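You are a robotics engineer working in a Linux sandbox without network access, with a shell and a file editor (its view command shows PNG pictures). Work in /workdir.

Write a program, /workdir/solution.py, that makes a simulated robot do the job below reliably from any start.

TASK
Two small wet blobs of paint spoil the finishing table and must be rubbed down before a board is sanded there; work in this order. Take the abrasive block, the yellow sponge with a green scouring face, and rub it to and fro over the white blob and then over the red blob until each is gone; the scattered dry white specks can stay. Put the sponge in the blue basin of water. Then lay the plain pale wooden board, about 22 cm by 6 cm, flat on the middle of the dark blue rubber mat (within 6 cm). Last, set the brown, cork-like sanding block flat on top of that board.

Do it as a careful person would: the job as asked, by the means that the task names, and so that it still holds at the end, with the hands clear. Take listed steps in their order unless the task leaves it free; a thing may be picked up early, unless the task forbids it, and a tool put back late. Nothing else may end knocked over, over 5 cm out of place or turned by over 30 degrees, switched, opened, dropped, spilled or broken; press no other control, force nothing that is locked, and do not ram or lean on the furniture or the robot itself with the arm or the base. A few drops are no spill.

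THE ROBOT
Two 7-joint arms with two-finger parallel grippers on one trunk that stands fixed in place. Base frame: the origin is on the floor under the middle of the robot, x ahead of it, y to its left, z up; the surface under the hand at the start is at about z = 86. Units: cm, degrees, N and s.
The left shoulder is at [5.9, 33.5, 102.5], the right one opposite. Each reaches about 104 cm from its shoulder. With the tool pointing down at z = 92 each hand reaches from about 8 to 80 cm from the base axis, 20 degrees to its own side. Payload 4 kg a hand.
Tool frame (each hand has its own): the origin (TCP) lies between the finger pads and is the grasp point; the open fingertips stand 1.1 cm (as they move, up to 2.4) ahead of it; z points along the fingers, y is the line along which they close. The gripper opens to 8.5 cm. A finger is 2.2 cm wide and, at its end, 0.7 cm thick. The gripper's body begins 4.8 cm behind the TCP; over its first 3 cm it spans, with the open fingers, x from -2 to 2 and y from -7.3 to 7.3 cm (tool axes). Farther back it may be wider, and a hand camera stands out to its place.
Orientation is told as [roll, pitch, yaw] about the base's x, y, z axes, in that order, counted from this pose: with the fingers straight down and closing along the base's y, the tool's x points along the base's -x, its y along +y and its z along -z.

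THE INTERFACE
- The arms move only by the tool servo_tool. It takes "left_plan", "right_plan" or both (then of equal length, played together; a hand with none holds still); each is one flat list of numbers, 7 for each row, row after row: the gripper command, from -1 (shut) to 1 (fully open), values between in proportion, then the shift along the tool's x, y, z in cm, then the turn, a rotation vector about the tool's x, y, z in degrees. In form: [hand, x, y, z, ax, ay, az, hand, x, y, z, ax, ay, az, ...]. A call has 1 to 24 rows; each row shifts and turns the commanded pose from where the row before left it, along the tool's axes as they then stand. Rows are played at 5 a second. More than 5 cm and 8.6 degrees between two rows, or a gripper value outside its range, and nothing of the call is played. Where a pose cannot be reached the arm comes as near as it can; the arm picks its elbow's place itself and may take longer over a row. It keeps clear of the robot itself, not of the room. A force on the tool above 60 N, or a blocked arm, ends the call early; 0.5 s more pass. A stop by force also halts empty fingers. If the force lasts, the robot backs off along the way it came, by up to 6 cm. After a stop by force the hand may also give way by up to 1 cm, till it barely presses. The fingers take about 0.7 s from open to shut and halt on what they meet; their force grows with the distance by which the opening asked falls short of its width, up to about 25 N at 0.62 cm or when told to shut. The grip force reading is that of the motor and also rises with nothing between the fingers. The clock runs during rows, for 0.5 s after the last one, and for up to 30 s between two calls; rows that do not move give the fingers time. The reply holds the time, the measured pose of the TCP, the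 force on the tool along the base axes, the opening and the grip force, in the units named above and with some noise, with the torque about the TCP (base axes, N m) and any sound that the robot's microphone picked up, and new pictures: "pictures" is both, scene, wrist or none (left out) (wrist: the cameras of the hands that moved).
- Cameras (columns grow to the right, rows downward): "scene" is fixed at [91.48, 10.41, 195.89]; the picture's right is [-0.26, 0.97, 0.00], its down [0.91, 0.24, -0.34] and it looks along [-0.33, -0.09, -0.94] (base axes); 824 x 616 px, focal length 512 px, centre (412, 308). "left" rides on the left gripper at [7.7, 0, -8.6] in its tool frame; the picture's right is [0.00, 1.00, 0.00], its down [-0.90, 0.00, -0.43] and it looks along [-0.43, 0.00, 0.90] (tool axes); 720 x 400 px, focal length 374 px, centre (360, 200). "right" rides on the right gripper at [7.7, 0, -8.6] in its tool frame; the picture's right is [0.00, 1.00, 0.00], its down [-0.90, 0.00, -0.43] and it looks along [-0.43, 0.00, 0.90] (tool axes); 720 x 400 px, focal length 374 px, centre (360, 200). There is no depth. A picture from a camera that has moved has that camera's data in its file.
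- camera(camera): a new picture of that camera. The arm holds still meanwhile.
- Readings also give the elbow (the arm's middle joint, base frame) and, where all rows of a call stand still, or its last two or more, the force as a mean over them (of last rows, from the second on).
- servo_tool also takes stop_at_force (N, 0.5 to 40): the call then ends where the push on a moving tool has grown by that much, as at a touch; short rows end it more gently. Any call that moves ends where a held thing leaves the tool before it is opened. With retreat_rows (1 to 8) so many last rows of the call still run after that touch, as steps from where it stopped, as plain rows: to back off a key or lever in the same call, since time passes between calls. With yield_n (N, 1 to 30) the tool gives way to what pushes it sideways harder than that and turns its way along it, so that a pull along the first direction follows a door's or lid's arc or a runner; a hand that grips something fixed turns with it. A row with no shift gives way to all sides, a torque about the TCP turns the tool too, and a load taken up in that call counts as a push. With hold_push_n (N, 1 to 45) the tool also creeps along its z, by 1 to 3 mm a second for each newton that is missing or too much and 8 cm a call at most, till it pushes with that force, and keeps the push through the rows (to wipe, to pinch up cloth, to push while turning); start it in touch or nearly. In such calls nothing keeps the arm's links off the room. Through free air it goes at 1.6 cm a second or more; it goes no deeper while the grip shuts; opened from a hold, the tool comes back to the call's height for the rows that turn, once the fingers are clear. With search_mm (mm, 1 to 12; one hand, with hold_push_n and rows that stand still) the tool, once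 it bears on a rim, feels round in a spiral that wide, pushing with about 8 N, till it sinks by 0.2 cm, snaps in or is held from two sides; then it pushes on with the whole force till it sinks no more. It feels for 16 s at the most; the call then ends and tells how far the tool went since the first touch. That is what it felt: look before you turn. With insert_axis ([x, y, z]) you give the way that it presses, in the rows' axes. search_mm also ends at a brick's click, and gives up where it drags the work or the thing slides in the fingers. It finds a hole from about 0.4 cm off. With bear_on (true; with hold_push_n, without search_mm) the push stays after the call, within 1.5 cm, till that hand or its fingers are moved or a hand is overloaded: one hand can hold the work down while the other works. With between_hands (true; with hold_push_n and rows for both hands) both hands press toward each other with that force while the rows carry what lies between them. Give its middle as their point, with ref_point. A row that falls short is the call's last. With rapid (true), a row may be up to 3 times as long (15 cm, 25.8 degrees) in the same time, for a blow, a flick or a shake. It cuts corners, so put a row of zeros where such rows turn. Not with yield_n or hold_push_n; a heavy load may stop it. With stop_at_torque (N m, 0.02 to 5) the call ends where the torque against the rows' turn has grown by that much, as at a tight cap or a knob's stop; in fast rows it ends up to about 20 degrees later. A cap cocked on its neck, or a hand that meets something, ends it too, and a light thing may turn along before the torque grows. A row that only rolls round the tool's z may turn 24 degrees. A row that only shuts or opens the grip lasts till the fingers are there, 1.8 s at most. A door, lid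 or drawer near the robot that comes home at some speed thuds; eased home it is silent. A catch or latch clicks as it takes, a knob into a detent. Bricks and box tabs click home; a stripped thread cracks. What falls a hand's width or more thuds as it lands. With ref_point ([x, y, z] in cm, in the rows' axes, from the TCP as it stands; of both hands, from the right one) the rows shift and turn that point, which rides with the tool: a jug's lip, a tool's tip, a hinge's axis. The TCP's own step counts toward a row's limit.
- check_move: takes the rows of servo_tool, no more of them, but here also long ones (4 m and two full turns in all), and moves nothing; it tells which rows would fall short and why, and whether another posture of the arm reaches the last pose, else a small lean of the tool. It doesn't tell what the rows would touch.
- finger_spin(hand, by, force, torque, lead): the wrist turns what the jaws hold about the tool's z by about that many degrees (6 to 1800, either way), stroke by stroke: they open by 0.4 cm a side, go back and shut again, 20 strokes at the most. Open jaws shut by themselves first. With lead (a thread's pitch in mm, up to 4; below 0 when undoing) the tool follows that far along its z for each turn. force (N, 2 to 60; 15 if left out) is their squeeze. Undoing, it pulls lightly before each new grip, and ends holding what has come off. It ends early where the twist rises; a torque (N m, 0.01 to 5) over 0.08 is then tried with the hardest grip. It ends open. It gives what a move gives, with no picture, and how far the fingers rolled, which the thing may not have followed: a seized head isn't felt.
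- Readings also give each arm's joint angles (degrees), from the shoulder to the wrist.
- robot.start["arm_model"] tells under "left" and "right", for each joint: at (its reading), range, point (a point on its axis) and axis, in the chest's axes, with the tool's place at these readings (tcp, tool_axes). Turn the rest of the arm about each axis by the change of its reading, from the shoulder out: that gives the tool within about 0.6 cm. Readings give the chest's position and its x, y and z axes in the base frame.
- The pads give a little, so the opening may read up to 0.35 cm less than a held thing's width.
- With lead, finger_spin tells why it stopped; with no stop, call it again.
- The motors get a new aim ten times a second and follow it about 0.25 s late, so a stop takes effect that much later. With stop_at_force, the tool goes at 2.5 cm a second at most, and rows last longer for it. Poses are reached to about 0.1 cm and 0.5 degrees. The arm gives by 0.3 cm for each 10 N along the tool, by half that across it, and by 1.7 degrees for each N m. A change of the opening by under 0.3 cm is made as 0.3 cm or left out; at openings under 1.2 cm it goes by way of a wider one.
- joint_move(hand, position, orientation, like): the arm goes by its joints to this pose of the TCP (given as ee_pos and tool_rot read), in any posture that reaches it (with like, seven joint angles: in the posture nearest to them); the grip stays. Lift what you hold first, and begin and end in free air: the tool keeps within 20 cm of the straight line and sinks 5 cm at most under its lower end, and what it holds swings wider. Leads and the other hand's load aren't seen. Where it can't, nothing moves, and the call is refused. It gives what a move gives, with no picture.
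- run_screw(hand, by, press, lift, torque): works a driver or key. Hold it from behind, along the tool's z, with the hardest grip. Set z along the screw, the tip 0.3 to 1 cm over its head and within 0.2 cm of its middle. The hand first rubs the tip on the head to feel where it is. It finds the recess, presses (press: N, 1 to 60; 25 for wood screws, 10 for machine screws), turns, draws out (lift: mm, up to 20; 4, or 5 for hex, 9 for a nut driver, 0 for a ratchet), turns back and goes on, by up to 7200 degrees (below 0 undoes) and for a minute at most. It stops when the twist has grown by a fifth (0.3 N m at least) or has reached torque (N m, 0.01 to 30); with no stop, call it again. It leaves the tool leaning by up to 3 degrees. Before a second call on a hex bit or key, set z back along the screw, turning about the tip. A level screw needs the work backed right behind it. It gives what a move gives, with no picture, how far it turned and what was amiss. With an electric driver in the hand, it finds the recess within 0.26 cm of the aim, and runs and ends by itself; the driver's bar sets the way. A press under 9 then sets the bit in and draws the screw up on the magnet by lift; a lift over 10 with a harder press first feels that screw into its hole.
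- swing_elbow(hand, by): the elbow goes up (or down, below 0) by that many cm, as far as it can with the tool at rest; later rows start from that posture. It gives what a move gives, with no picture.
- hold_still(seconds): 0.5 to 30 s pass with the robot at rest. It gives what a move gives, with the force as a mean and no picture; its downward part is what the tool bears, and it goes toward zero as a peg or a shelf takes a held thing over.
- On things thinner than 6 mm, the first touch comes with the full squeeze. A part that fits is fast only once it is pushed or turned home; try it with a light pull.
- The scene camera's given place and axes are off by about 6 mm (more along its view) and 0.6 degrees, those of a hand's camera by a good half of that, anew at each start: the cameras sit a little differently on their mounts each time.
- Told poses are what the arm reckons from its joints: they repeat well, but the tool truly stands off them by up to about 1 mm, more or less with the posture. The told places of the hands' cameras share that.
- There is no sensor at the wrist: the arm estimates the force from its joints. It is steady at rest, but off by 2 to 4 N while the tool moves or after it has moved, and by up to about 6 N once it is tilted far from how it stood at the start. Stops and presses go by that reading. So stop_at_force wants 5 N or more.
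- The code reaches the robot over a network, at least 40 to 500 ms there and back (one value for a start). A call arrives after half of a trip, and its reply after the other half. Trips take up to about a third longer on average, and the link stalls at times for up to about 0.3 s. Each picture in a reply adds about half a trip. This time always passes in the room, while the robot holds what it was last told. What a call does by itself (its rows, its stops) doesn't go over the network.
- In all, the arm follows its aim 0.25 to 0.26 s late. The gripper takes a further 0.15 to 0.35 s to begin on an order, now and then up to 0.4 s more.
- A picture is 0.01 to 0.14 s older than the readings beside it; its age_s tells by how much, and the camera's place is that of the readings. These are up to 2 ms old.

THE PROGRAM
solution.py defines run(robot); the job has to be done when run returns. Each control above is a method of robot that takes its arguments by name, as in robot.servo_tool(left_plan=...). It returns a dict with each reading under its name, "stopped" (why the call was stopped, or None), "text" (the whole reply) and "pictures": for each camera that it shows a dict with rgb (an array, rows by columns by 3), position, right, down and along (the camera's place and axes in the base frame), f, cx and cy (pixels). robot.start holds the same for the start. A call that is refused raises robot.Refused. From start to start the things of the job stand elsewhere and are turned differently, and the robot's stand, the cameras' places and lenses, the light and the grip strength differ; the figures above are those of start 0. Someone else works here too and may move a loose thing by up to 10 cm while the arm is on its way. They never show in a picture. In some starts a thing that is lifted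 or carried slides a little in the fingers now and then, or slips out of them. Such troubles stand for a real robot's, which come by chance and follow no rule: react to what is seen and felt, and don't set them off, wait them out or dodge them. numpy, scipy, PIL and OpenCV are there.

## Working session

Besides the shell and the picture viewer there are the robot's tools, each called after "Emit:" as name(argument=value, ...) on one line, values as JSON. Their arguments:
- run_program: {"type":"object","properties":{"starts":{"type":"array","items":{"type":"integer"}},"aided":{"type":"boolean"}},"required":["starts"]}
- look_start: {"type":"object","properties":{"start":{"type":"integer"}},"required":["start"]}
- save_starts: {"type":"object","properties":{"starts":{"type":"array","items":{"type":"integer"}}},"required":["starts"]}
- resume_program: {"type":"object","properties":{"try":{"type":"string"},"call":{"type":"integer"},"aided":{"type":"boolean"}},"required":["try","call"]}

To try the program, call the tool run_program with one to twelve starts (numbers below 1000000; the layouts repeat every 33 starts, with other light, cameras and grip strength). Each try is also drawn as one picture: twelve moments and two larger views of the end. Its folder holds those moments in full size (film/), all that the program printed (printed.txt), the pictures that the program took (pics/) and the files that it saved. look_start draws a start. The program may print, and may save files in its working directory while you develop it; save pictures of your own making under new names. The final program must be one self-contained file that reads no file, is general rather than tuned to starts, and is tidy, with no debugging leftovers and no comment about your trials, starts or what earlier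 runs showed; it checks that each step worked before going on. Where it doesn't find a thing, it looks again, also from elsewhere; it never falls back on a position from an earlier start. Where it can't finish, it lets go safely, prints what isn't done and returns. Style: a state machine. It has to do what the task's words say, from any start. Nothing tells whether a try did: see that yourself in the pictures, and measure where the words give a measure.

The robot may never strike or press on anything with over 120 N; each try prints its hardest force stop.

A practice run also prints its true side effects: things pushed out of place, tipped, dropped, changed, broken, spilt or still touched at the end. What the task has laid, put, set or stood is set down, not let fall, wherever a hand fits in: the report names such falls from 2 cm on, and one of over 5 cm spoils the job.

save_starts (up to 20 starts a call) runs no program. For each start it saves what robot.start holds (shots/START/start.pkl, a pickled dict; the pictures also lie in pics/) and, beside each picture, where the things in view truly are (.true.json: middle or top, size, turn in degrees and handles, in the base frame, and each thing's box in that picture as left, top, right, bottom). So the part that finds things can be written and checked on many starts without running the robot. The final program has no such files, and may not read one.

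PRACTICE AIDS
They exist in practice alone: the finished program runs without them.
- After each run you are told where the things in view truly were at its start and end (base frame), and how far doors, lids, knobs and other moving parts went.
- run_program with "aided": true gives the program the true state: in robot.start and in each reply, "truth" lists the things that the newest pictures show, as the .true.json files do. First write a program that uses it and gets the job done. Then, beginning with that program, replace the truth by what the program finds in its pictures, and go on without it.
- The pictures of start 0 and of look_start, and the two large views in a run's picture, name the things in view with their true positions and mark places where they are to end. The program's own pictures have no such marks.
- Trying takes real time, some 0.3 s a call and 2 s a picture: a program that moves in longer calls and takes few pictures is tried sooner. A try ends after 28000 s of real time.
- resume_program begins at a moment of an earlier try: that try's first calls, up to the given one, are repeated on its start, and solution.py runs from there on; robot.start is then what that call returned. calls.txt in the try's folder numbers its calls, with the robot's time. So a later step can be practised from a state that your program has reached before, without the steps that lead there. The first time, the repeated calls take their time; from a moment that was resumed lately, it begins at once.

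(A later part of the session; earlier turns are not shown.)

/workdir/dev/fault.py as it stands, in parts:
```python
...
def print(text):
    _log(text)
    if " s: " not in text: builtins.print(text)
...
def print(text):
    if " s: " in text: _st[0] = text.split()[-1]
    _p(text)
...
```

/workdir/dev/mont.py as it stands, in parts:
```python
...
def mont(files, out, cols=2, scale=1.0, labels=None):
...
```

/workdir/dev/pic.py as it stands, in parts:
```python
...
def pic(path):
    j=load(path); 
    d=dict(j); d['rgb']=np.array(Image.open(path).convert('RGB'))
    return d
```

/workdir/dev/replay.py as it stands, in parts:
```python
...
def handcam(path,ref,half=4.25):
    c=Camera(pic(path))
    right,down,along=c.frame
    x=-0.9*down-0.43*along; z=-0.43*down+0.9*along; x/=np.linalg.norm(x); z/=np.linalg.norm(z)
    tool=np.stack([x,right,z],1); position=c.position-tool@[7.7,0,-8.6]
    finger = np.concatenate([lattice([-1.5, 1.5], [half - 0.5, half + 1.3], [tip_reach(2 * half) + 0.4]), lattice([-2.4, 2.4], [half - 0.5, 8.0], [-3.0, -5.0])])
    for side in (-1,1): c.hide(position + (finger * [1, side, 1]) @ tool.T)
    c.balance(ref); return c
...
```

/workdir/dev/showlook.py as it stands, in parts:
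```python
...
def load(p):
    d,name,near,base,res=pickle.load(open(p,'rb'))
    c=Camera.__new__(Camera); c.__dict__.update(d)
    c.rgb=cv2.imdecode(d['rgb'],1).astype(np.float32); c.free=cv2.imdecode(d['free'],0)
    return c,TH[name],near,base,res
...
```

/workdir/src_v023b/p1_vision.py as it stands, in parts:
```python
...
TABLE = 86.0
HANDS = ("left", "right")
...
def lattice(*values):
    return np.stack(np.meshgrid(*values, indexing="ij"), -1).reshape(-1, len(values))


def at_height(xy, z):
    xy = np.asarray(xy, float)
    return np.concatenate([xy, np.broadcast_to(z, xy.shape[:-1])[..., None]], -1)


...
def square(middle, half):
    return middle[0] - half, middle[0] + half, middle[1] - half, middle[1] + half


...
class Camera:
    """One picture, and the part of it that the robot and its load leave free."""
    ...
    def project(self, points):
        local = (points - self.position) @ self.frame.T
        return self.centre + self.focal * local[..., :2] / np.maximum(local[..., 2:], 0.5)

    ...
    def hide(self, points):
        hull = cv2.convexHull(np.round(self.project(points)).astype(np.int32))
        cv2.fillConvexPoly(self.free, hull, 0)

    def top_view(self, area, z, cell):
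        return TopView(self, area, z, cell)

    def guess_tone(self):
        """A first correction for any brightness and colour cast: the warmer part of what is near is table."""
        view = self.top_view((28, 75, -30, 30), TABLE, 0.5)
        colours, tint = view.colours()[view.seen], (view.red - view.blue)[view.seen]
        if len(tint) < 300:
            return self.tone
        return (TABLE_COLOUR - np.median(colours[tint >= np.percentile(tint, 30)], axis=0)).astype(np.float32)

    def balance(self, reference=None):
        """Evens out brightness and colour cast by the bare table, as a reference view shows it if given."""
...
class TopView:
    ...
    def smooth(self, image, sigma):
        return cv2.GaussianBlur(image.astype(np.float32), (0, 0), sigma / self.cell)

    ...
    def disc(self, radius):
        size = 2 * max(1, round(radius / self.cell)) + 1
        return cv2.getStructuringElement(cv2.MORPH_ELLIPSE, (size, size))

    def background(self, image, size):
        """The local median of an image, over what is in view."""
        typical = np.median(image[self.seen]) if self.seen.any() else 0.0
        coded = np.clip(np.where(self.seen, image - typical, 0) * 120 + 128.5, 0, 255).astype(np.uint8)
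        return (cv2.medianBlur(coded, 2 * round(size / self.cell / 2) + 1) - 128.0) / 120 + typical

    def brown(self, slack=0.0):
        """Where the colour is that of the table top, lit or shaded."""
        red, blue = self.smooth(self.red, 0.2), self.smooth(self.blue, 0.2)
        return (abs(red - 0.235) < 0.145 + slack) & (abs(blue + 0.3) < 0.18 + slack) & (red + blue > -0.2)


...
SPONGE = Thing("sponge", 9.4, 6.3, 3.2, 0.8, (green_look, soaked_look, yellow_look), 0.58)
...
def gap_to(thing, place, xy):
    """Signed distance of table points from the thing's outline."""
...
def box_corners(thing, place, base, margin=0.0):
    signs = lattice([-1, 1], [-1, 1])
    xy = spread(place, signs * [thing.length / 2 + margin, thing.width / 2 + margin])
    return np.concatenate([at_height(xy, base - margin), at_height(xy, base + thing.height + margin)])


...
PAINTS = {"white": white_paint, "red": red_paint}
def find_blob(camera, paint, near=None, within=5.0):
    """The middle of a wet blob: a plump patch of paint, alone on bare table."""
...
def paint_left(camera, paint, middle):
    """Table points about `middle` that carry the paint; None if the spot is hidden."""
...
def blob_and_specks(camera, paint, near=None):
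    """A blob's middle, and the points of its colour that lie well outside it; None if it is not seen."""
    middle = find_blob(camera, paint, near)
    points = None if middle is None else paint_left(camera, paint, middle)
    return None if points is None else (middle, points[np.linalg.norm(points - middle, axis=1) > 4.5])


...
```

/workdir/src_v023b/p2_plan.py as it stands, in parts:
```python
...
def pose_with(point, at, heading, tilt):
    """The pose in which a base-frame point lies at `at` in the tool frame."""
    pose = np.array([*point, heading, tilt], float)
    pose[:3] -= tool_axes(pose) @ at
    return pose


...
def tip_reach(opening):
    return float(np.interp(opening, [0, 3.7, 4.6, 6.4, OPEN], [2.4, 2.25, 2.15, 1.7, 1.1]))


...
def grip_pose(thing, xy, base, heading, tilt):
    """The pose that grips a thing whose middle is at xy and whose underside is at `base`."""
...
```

View /workdir/view/a.png

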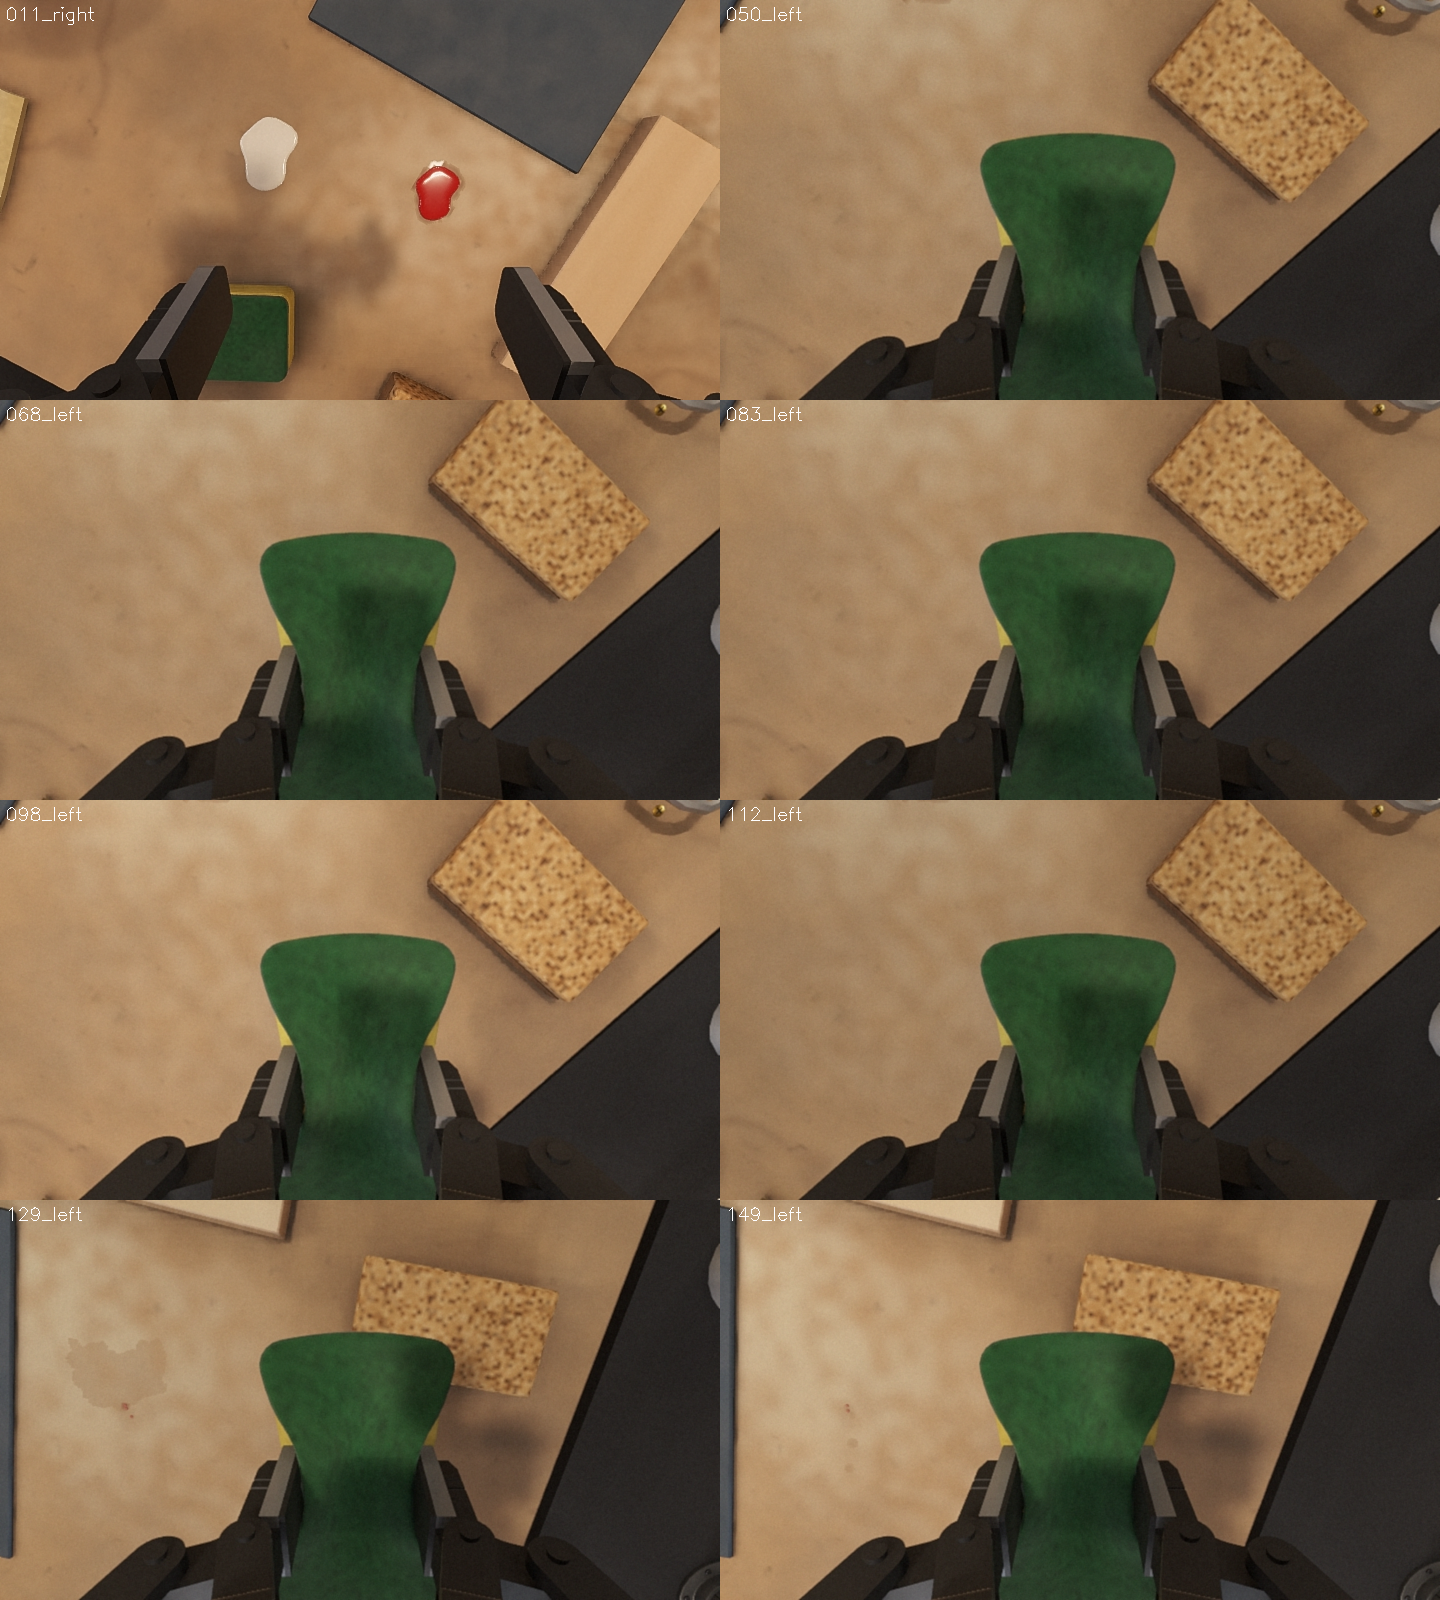

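```bash
cd /workdir && cat > dev/t22.py <<'E'
from replay import *
run='runs/032_start1003'
sc=Camera(pic(run+'/pics/006_scene.png')); sc.tone=sc.guess_tone(); ref=sc.balance()
def hc(n,half):
    c=handcam(f'{run}/pics/{n}.png',ref,half); c.tone=np.zeros(3,np.float32); c.tone=Camera(pic(f'{run}/pics/000_{n[4:]}.png')).guess_tone(); c.balance(ref); return c
c=hc('011_right',4.25)
B={k:blob_and_specks(c,p,find_blob(sc,p)) for k,p in PAINTS.items()}
print({k:(v[0],len(v[1])) for k,v in B.items()})
ims=[]
for n,k in (('011_right','white'),('068_left','white'),('112_left','white'),('011_right','red'),('129_left','red'),('149_left','red')):
    c=hc(n,1.8 if 'left' in n else 4.25); m=B[k][0]
    v=c.top_view(square(m,11),TABLE,0.05)
    im=cv2.remap(c.rgb,c.project(at_height(v.xy,TABLE)).astype(np.float32),None,cv2.INTER_CUBIC).clip(0,255).astype(np.uint8)[...,::-1].copy()
    P=paint_left(c,PAINTS[k],m)
    print(n,k,len(P),'cam',c.position,'right',c.frame[0])
    for p in P[np.linalg.norm(P-m,axis=1)>(3 if '011' in n else 0)]: im[tuple(np.round((p-v.origin)/v.cell).astype(int))]=(255,0,0)
    cv2.circle(im,(220,220),2,(0,0,0),-1)
    cv2.putText(im,n+k,(5,20),0,0.6,(255,255,255),1); ims.append(im)
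    if k=='red' and 'left' in n:
        v=c.top_view(square(m,13),TABLE,0.07); r=v.red-v.background(v.red,9); b=v.blue-v.background(v.blue,9); l=v.light-v.background(v.light,9)
        inn=np.linalg.norm(v.xy-m,axis=-1)<4; i=np.unravel_index(np.argmax(r*inn),r.shape); print(' peak',v.xy[i]-m,r[i],b[i],l[i],'n>0.1',(r*inn>0.1).sum(),'n>.07',(r*inn>0.07).sum(),'std',r[inn].std())
mont(ims,'view/a.png',3,1.0)
E
python3 dev/t22.py; sed -n 86,125p runs/032_start1003/calls.txt | tr '\n' ';'
```

```text
{'white': (array([51.12, -0.09]), 0), 'red': (array([ 55.06, -13.32]), 0)}
011_right white 3896 cam [ 53.93  -6.88 115.88] right [ 0.5  -0.87  0.  ]
068_left white 13 cam [ 42.38 -13.49 109.88] right [-0.73 -0.68 -0.  ]
112_left white 7 cam [ 42.28 -13.59 109.88] right [-0.73 -0.68 -0.  ]
011_right red 2179 cam [ 53.93  -6.88 115.88] right [ 0.5  -0.87  0.  ]
129_left red 17 cam [ 40.67 -20.69 109.88] right [-0.97 -0.23 -0.  ]
 peak [-0.68  2.05] 0.28484786351521807 0.028367741902669275 -0.3763141949971516 n>0.1 50 n>.07 69 std 0.024720071604987296
149_left red 0 cam [ 40.73 -20.61 109.82] right [-0.97 -0.23 -0.  ]
 peak [-0.89  2.4 ] 0.22807313601175944 -0.07842841148376464 -0.42232697804768904 n>0.1 24 n>.07 40 std 0.01804787994040255
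86 214.9 s camera;87 218.4 s servo_tool;88 219.2 s servo_tool;89 220.2 s servo_tool;90 221.4 s hold_still;91 223.2 s servo_tool;92 224.4 s hold_still;93 229.8 s servo_tool;94 235.2 s servo_tool;95 240.6 s servo_tool;96 246.0 s servo_tool;97 247.4 s servo_tool;98 248.6 s servo_tool;99 251.0 s servo_tool;100 251.1 s camera;101 253.6 s servo_tool;102 254.6 s servo_tool;103 255.8 s hold_still;104 257.6 s servo_tool;105 258.8 s hold_still;106 259.6 s servo_tool;107 260.8 s hold_still;108 261.6 s servo_tool;109 262.8 s hold_still;110 268.2 s servo_tool;111 273.6 s servo_tool;112 279.0 s servo_tool;113 284.4 s servo_tool;114 288.6 s servo_tool;115 290.0 s servo_tool;116 292.4 s servo_tool;117 292.4 s camera;118 292.6 s camera;119 293.6 s servo_tool;120 298.9 s servo_tool;121 299.8 s servo_tool;122 299.8 s camera;123 300.7 s servo_tool;124 306.1 s servo_tool;125 308.6 s servo_tool;
```

View /workdir/view/a.png

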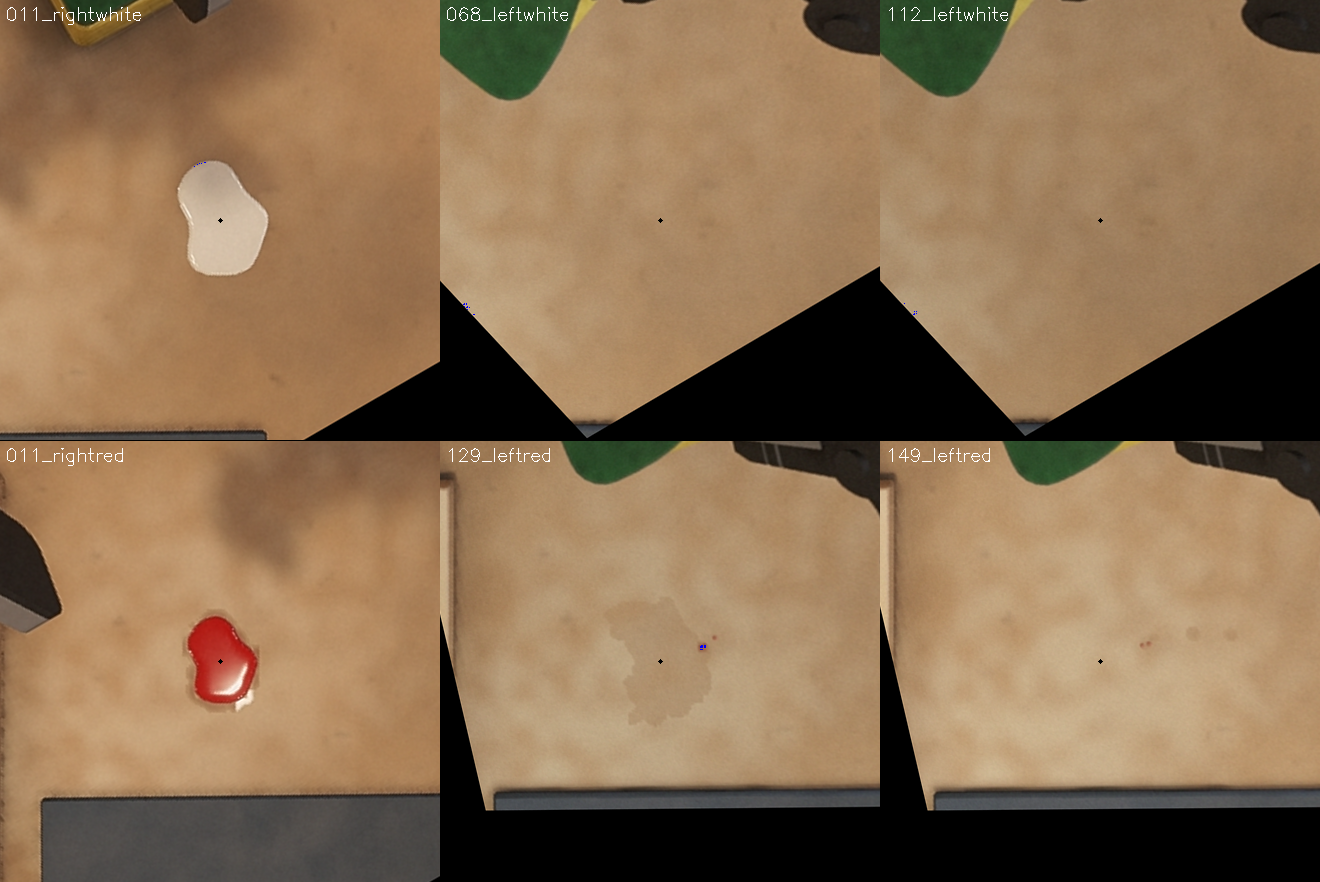

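```bash
cd /workdir && cat > dev/t23.py <<'E'
from replay import *
from multiprocessing import Pool
def hand_of(path,ref,tone,half,sponge):
    c=Camera(pic(path)); right,down,along=c.frame
    x=-0.9*down-0.43*along; z=-0.43*down+0.9*along; x/=np.linalg.norm(x); z/=np.linalg.norm(z)
    tool=np.stack([x,right,z],1); position=c.position-tool@[7.7,0,-8.6]
    heading,tilt=np.degrees(np.arctan2([tool[0,1],tool[2,0]],[-tool[1,1],-tool[2,2]]))
    finger=np.concatenate([lattice([-1.5,1.5],[half-0.5,half+1.3],[tip_reach(2*half)+0.4]),lattice([-2.4,2.4],[half-0.5,8.0],[-3.0,-5.0])])
    for side in (-1,1): c.hide(position+(finger*[1,side,1])@tool.T)
    if sponge:
        h=grip_pose(SPONGE,(0,0),0.0,heading,tilt); c.hide(box_corners(SPONGE,[*position[:2]-h[:2],heading],position[2]-h[2],0.6))
    c.tone=tone; c.balance(ref); return c,heading
def looks(run):
    P=sorted(glob.glob(run+'/pics/*.png'))[3:]
    sc=Camera(pic(P[0])); sc.tone=sc.guess_tone(); ref=sc.balance()
    tones={h:Camera(pic(f'{run}/pics/000_{h}.png')).guess_tone() for h in HANDS}
    T=lambda p:tones[p[:-4].split('_')[-1]]
    if 'scene' in P[1]: return []
    c,_=hand_of(P[1],ref,T(P[1]),4.25,False)
    B={k:blob_and_specks(c,p,find_blob(sc,p)) for k,p in PAINTS.items()}
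    if any(v is None for v in B.values()): return []
    out=[]
    for p in P[2:]:
        if 'scene' in p: continue
        c=Camera(pic(p)); right,down,along=c.frame
        x=-0.9*down-0.43*along; z=-0.43*down+0.9*along; tool=np.stack([x,right,z],1); position=c.position-tool@[7.7,0,-8.6]
        heading,tilt=np.degrees(np.arctan2([tool[0,1],tool[2,0]],[-tool[1,1],-tool[2,2]]))
        for k in B:
            for side in (-1,1):
                away=14.0; want=pose_with([*B[k][0],TABLE],[5.6-0.48*away,(8.5+0.5*away)*side,away],heading,tilt)
                if np.linalg.norm(want[:3]-position)<1.2: out.append((p,k))
    res=[]
    for i,(p,k) in enumerate(out):
        c,heading=hand_of(p,ref,T(p),1.8,True); last=i+1==len(out) or out[i+1][1]!=k
        c.rgb=c.rgb.astype(np.uint8); res.append((p,k,last,B[k][0],heading,c.__dict__))
    return res
if __name__=='__main__':
    cv2.setNumThreads(1)
    runs=sorted(glob.glob('runs/01[3-9]_*')+glob.glob('runs/0[2-9]*_*'))
    R=[r for rs in Pool(2).imap(looks,runs) for r in rs]
    pickle.dump(R,open('/tmp/rublooks.pkl','wb')); print(len(runs),len(R),sum(r[2] for r in R))
E
time python3 dev/t23.py
```

```text
72 298 142
real	0m35.343s
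user	1m3.149s
sys	0m3.052s
```

```bash
cd /workdir && cat > dev/t24.py <<'E'
from replay import *
R=pickle.load(open('/tmp/rublooks.pkl','rb'))
rows=[]
for p,k,last,m,heading,d in R:
    c=Camera.__new__(Camera); c.__dict__.update(d); c.rgb=c.rgb.astype(np.float32)
    v=c.top_view(square(m,13),TABLE,0.07)
    class TR: length,width,corner=21,11,2
    inn=(gap_to(TR,[*m,heading],v.xy)<0)&v.seen
    inn&=cv2.erode(v.brown(0.15).astype(np.uint8)|(np.linalg.norm(v.xy-m,axis=-1)<5),v.disc(1.5))>0
    r=v.smooth(v.red-v.background(v.red,9),0.07); b=v.smooth(v.blue-v.background(v.blue,9),0.07); l=v.smooth(v.light-v.background(v.light,9),0.07)
    s=r if k=='red' else b-r+l
    i=np.unravel_index(np.argmax(np.where(inn,s,-9)),r.shape)
    P=paint_left(c,PAINTS[k],m); n=-1 if P is None else int((gap_to(TR,[*m,heading],P)<0).sum())
    im=cv2.remap(c.rgb,c.project(at_height(v.xy,TABLE)).astype(np.float32),None,cv2.INTER_CUBIC).clip(0,255).astype(np.uint8)[30:-30,30:-30,::-1].copy()
    cv2.circle(im,(i[1]-30,i[0]-30),12,(255,0,0),1)
    cv2.putText(im,f'{p[5:].replace("start","").replace("/pics/"," ")[:-4]} {int(last)}',(2,12),0,0.45,(0,0,0),1); cv2.putText(im,f'{s[i]:.2f} r{r[i]:.2f} b{b[i]:.2f} l{l[i]:.2f} n{n}',(2,28),0,0.45,(0,0,0),1)
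    rows.append((k,last,float(s[i]),n,im))
for k in ('red','white'):
    for last in (False,True):
        S=[r for r in rows if r[0]==k and r[1]==last]; print(k,last,len(S),np.percentile([r[2] for r in S],[0,25,50,75,90,100]),'n>0',sum(r[3]>0 for r in S))
mont([r[4] for r in sorted([r for r in rows if r[0]=='red' and r[1]],key=lambda r:-r[2])[:15]],'view/a.png',5,1.0)
mont([r[4] for r in sorted([r for r in rows if r[0]=='red' and not r[1]],key=lambda r:-r[2])[:15]],'view/b.png',5,1.0)
mont([r[4] for r in sorted([r for r in rows if r[0]=='white'],key=lambda r:-r[2])[:15]],'view/c.png',5,1.0)
E
python3 dev/t24.py
```

```text
red False 74 [0.04 0.05 0.07 0.12 0.18 0.25] n>0 10
red True 71 [0.03 0.05 0.06 0.07 0.11 0.21] n>0 0
white False 82 [0.15 0.22 0.27 0.36 0.46 0.65] n>0 20
white True 71 [0.13 0.19 0.24 0.3  0.35 0.48] n>0 1
```

View /workdir/view/a.png

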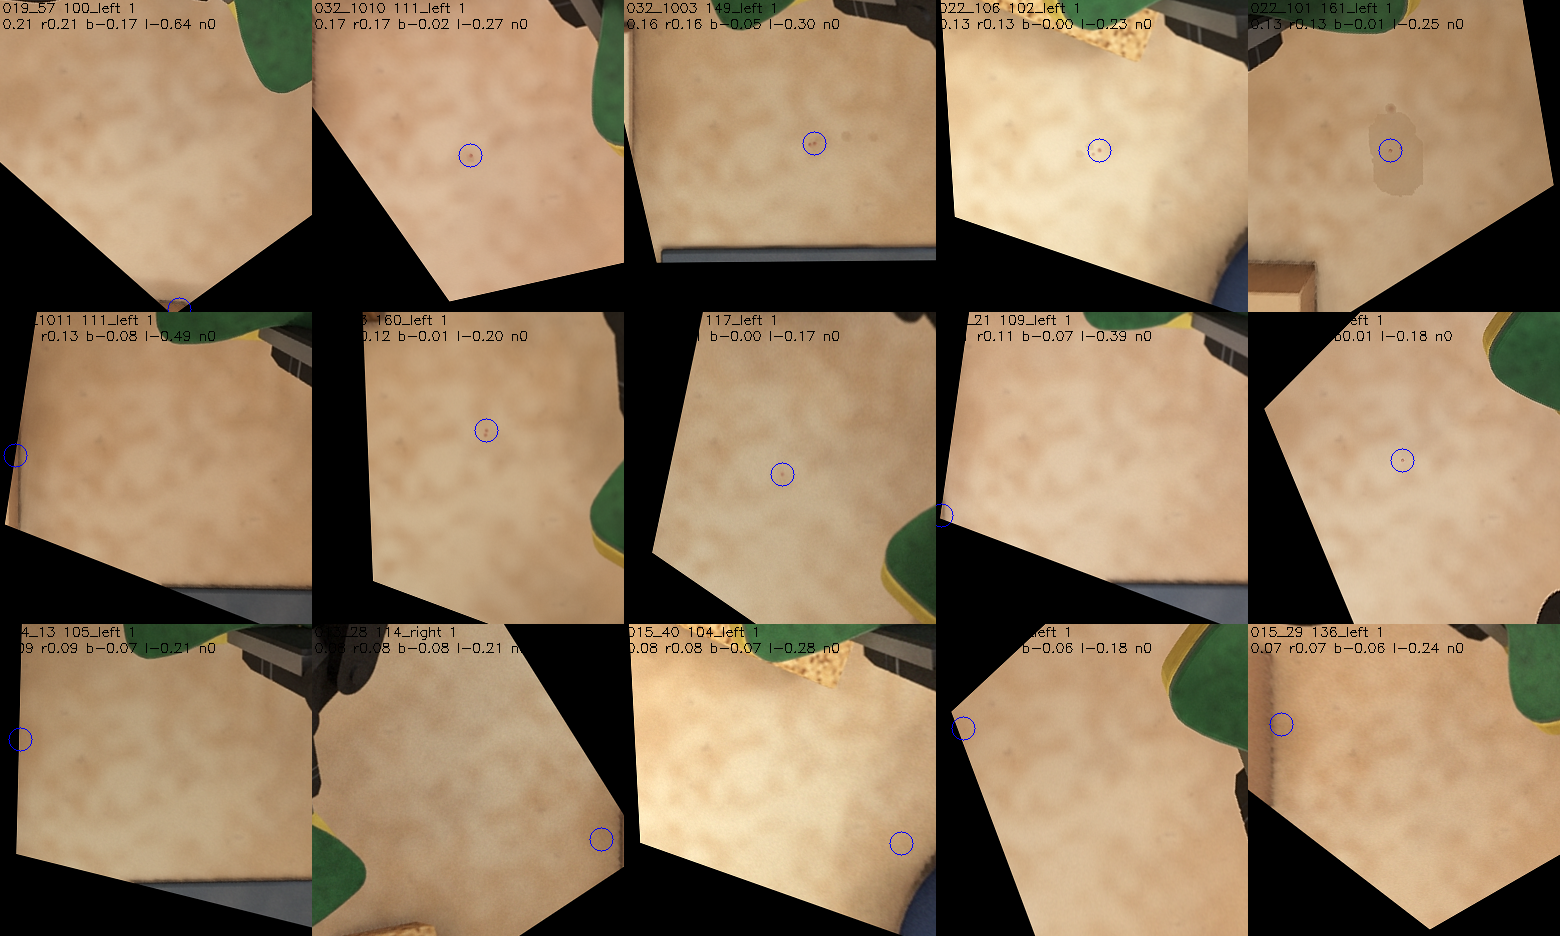

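View /workdir/view/b.png

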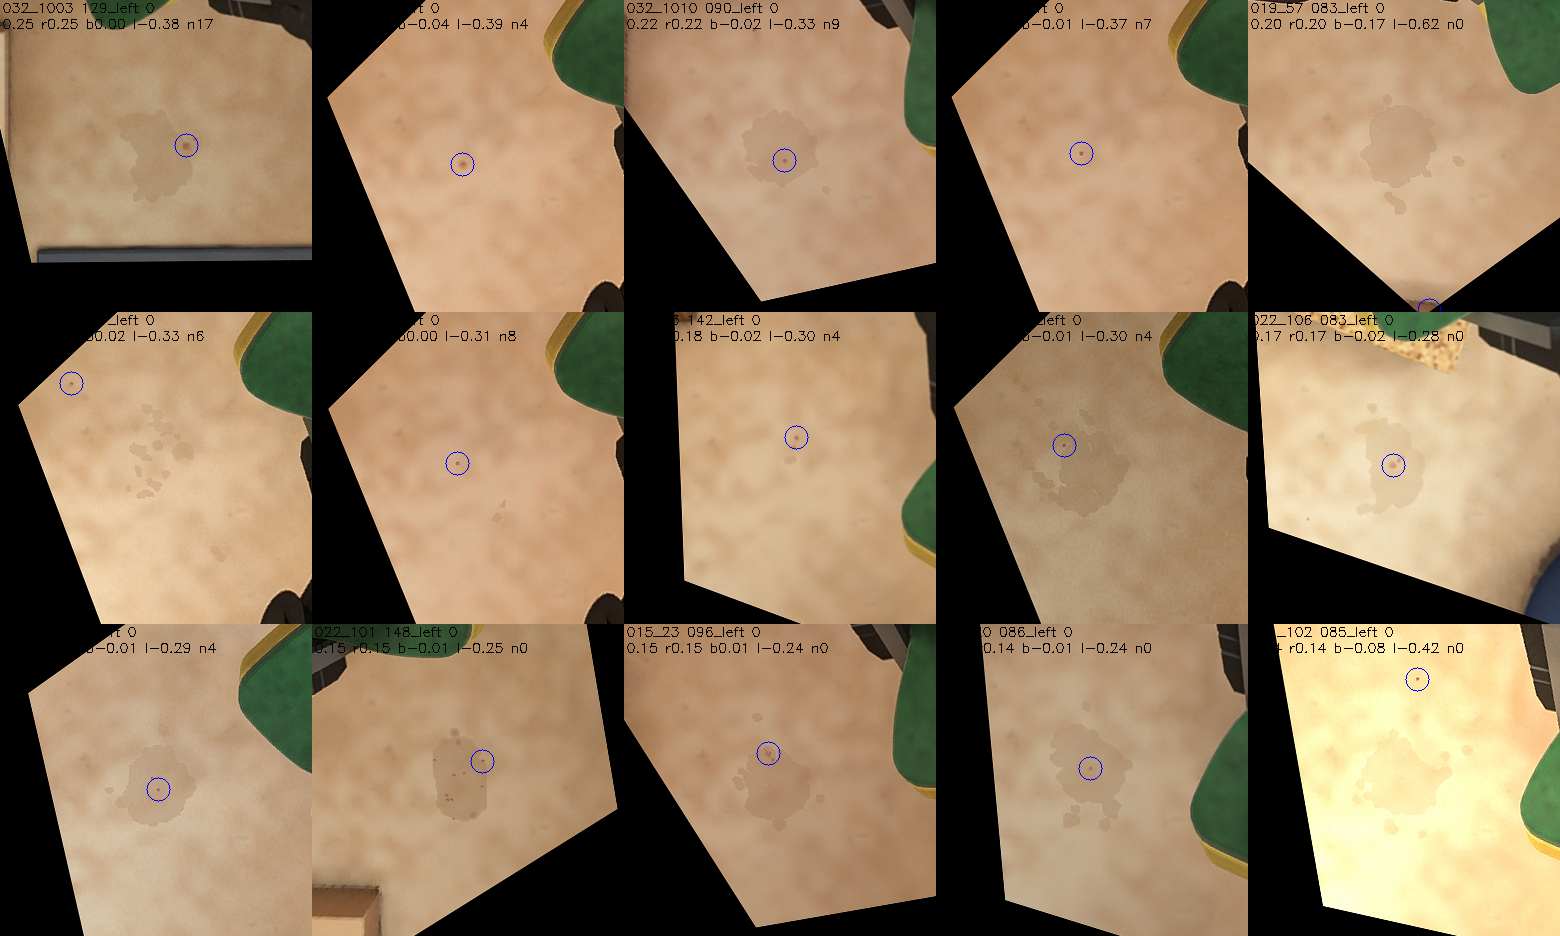

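View /workdir/view/c.png

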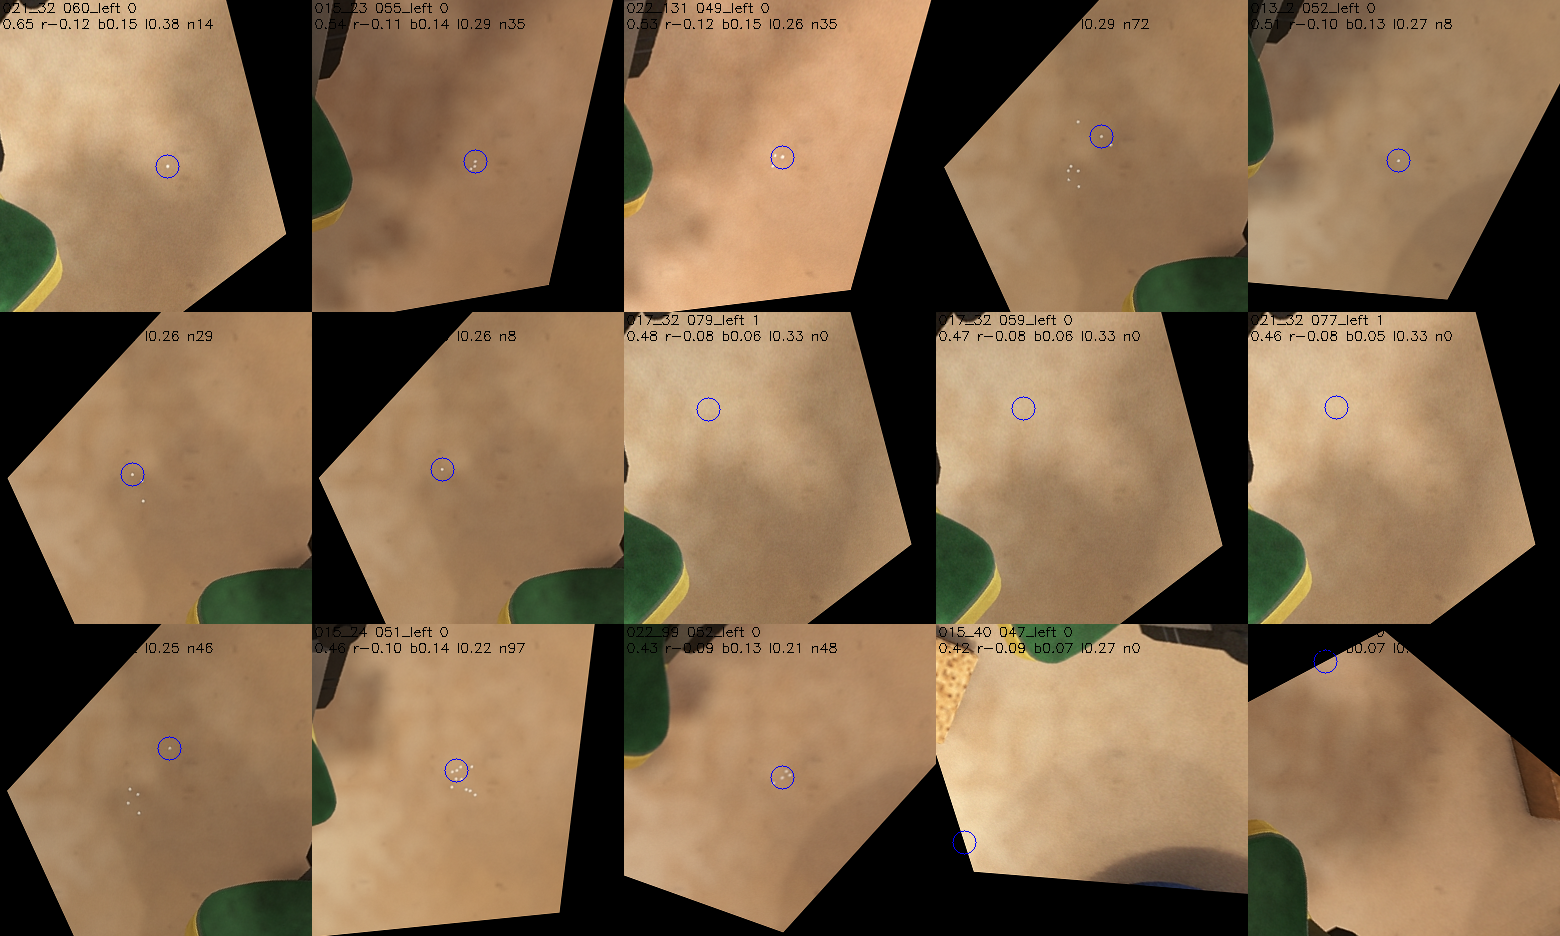

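```bash
cd /workdir && cat > dev/t25.py <<'E'
from replay import *
R=pickle.load(open('/tmp/rublooks.pkl','rb'))
rows=[]
for p,k,last,m,heading,d in R:
    c=Camera.__new__(Camera); c.__dict__.update(d); c.rgb=c.rgb.astype(np.float32)
    v=c.top_view(square(m,13),TABLE,0.07)
    class TR: length,width,corner=21,11,2
    inn=(gap_to(TR,[*m,heading],v.xy)<0)&(cv2.erode((v.seen&(v.brown(0.15)|(np.linalg.norm(v.xy-m,axis=-1)<5))).astype(np.uint8),v.disc(1.0))>0)
    l,r,b=[v.smooth(x-v.background(x,1.2),0.07) for x in (v.light,v.red,v.blue)]
    s=np.minimum(r,1.3*(r+b)) if k=='red' else np.minimum(b-r,l)
    i=np.unravel_index(np.argmax(np.where(inn,s,-9)),r.shape)
    im=cv2.remap(c.rgb,c.project(at_height(v.xy,TABLE)).astype(np.float32),None,cv2.INTER_CUBIC).clip(0,255).astype(np.uint8)[...,::-1]
    im=np.pad(im,((40,40),(40,40),(0,0)))[i[0]+10:i[0]+70,i[1]+10:i[1]+70]; im=cv2.resize(im,None,fx=2.5,fy=2.5,interpolation=cv2.INTER_CUBIC)
    cv2.putText(im,f'{p[5:].replace("start","").replace("/pics/"," ")[:-8]} {int(last)}',(2,12),0,0.4,(0,0,0),1); cv2.putText(im,f'{s[i]:.3f}',(2,28),0,0.45,(0,0,0),1)
    rows.append((k,last,float(s[i]),im))
for k,f in (('red','a'),('white','b')):
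    S=sorted([r for r in rows if r[0]==k],key=lambda r:-r[2]); print(k,np.round([r[2] for r in S],3))
    mont([r[3] for r in S[:50]],f'view/{f}.png',10,1.0)
E
python3 dev/t25.py
```

```text
red [0.23 0.22 0.21 0.19 0.19 0.19 0.18 0.17 0.15 0.15 0.14 0.14 0.14 0.14 0.13 0.13 0.13 0.12 0.11 0.11 0.11 0.1  0.1  0.1  0.1  0.1  0.1  0.1  0.09 0.09 0.08 0.08 0.08 0.05 0.05 0.03 0.03 0.03 0.03
 0.03 0.03 0.03 0.03 0.03 0.03 0.03 0.03 0.02 0.02 0.02 0.02 0.02 0.02 0.02 0.02 0.02 0.02 0.02 0.02 0.02 0.02 0.02 0.02 0.02 0.02 0.02 0.02 0.02 0.02 0.02 0.02 0.02 0.02 0.02 0.02 0.02 0.02 0.02
 0.02 0.02 0.02 0.02 0.02 0.02 0.02 0.02 0.02 0.02 0.02 0.02 0.02 0.02 0.02 0.02 0.02 0.02 0.02 0.02 0.02 0.02 0.02 0.02 0.02 0.02 0.02 0.02 0.02 0.02 0.02 0.02 0.02 0.02 0.02 0.01 0.01 0.01 0.01
 0.01 0.01 0.01 0.01 0.01 0.01 0.01 0.01 0.01 0.01 0.01 0.01 0.01 0.01 0.01 0.01 0.01 0.01 0.01 0.01 0.01 0.01 0.01 0.01 0.01 0.01 0.01 0.01]
white [0.25 0.25 0.24 0.23 0.23 0.23 0.23 0.22 0.22 0.2  0.19 0.19 0.17 0.17 0.16 0.16 0.15 0.14 0.04 0.03 0.03 0.03 0.03 0.03 0.03 0.03 0.03 0.03 0.03 0.03 0.03 0.03 0.03 0.03 0.03 0.03 0.03 0.03 0.03
 0.03 0.03 0.03 0.03 0.03 0.03 0.03 0.03 0.03 0.03 0.03 0.03 0.03 0.03 0.03 0.03 0.03 0.02 0.02 0.02 0.02 0.02 0.02 0.02 0.02 0.02 0.02 0.02 0.02 0.02 0.02 0.02 0.02 0.02 0.02 0.02 0.02 0.02 0.02
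 0.02 0.02 0.02 0.02 0.02 0.02 0.02 0.02 0.02 0.02 0.02 0.02 0.02 0.02 0.02 0.02 0.02 0.02 0.02 0.02 0.02 0.02 0.02 0.02 0.02 0.02 0.02 0.02 0.02 0.02 0.02 0.02 0.02 0.02 0.02 0.02 0.02 0.02 0.02
 0.02 0.02 0.02 0.02 0.02 0.02 0.02 0.02 0.02 0.02 0.02 0.02 0.02 0.02 0.02 0.02 0.02 0.02 0.02 0.02 0.02 0.02 0.02 0.02 0.02 0.02 0.02 0.02 0.02 0.02 0.02 0.02 0.02 0.02 0.02 0.01]
```

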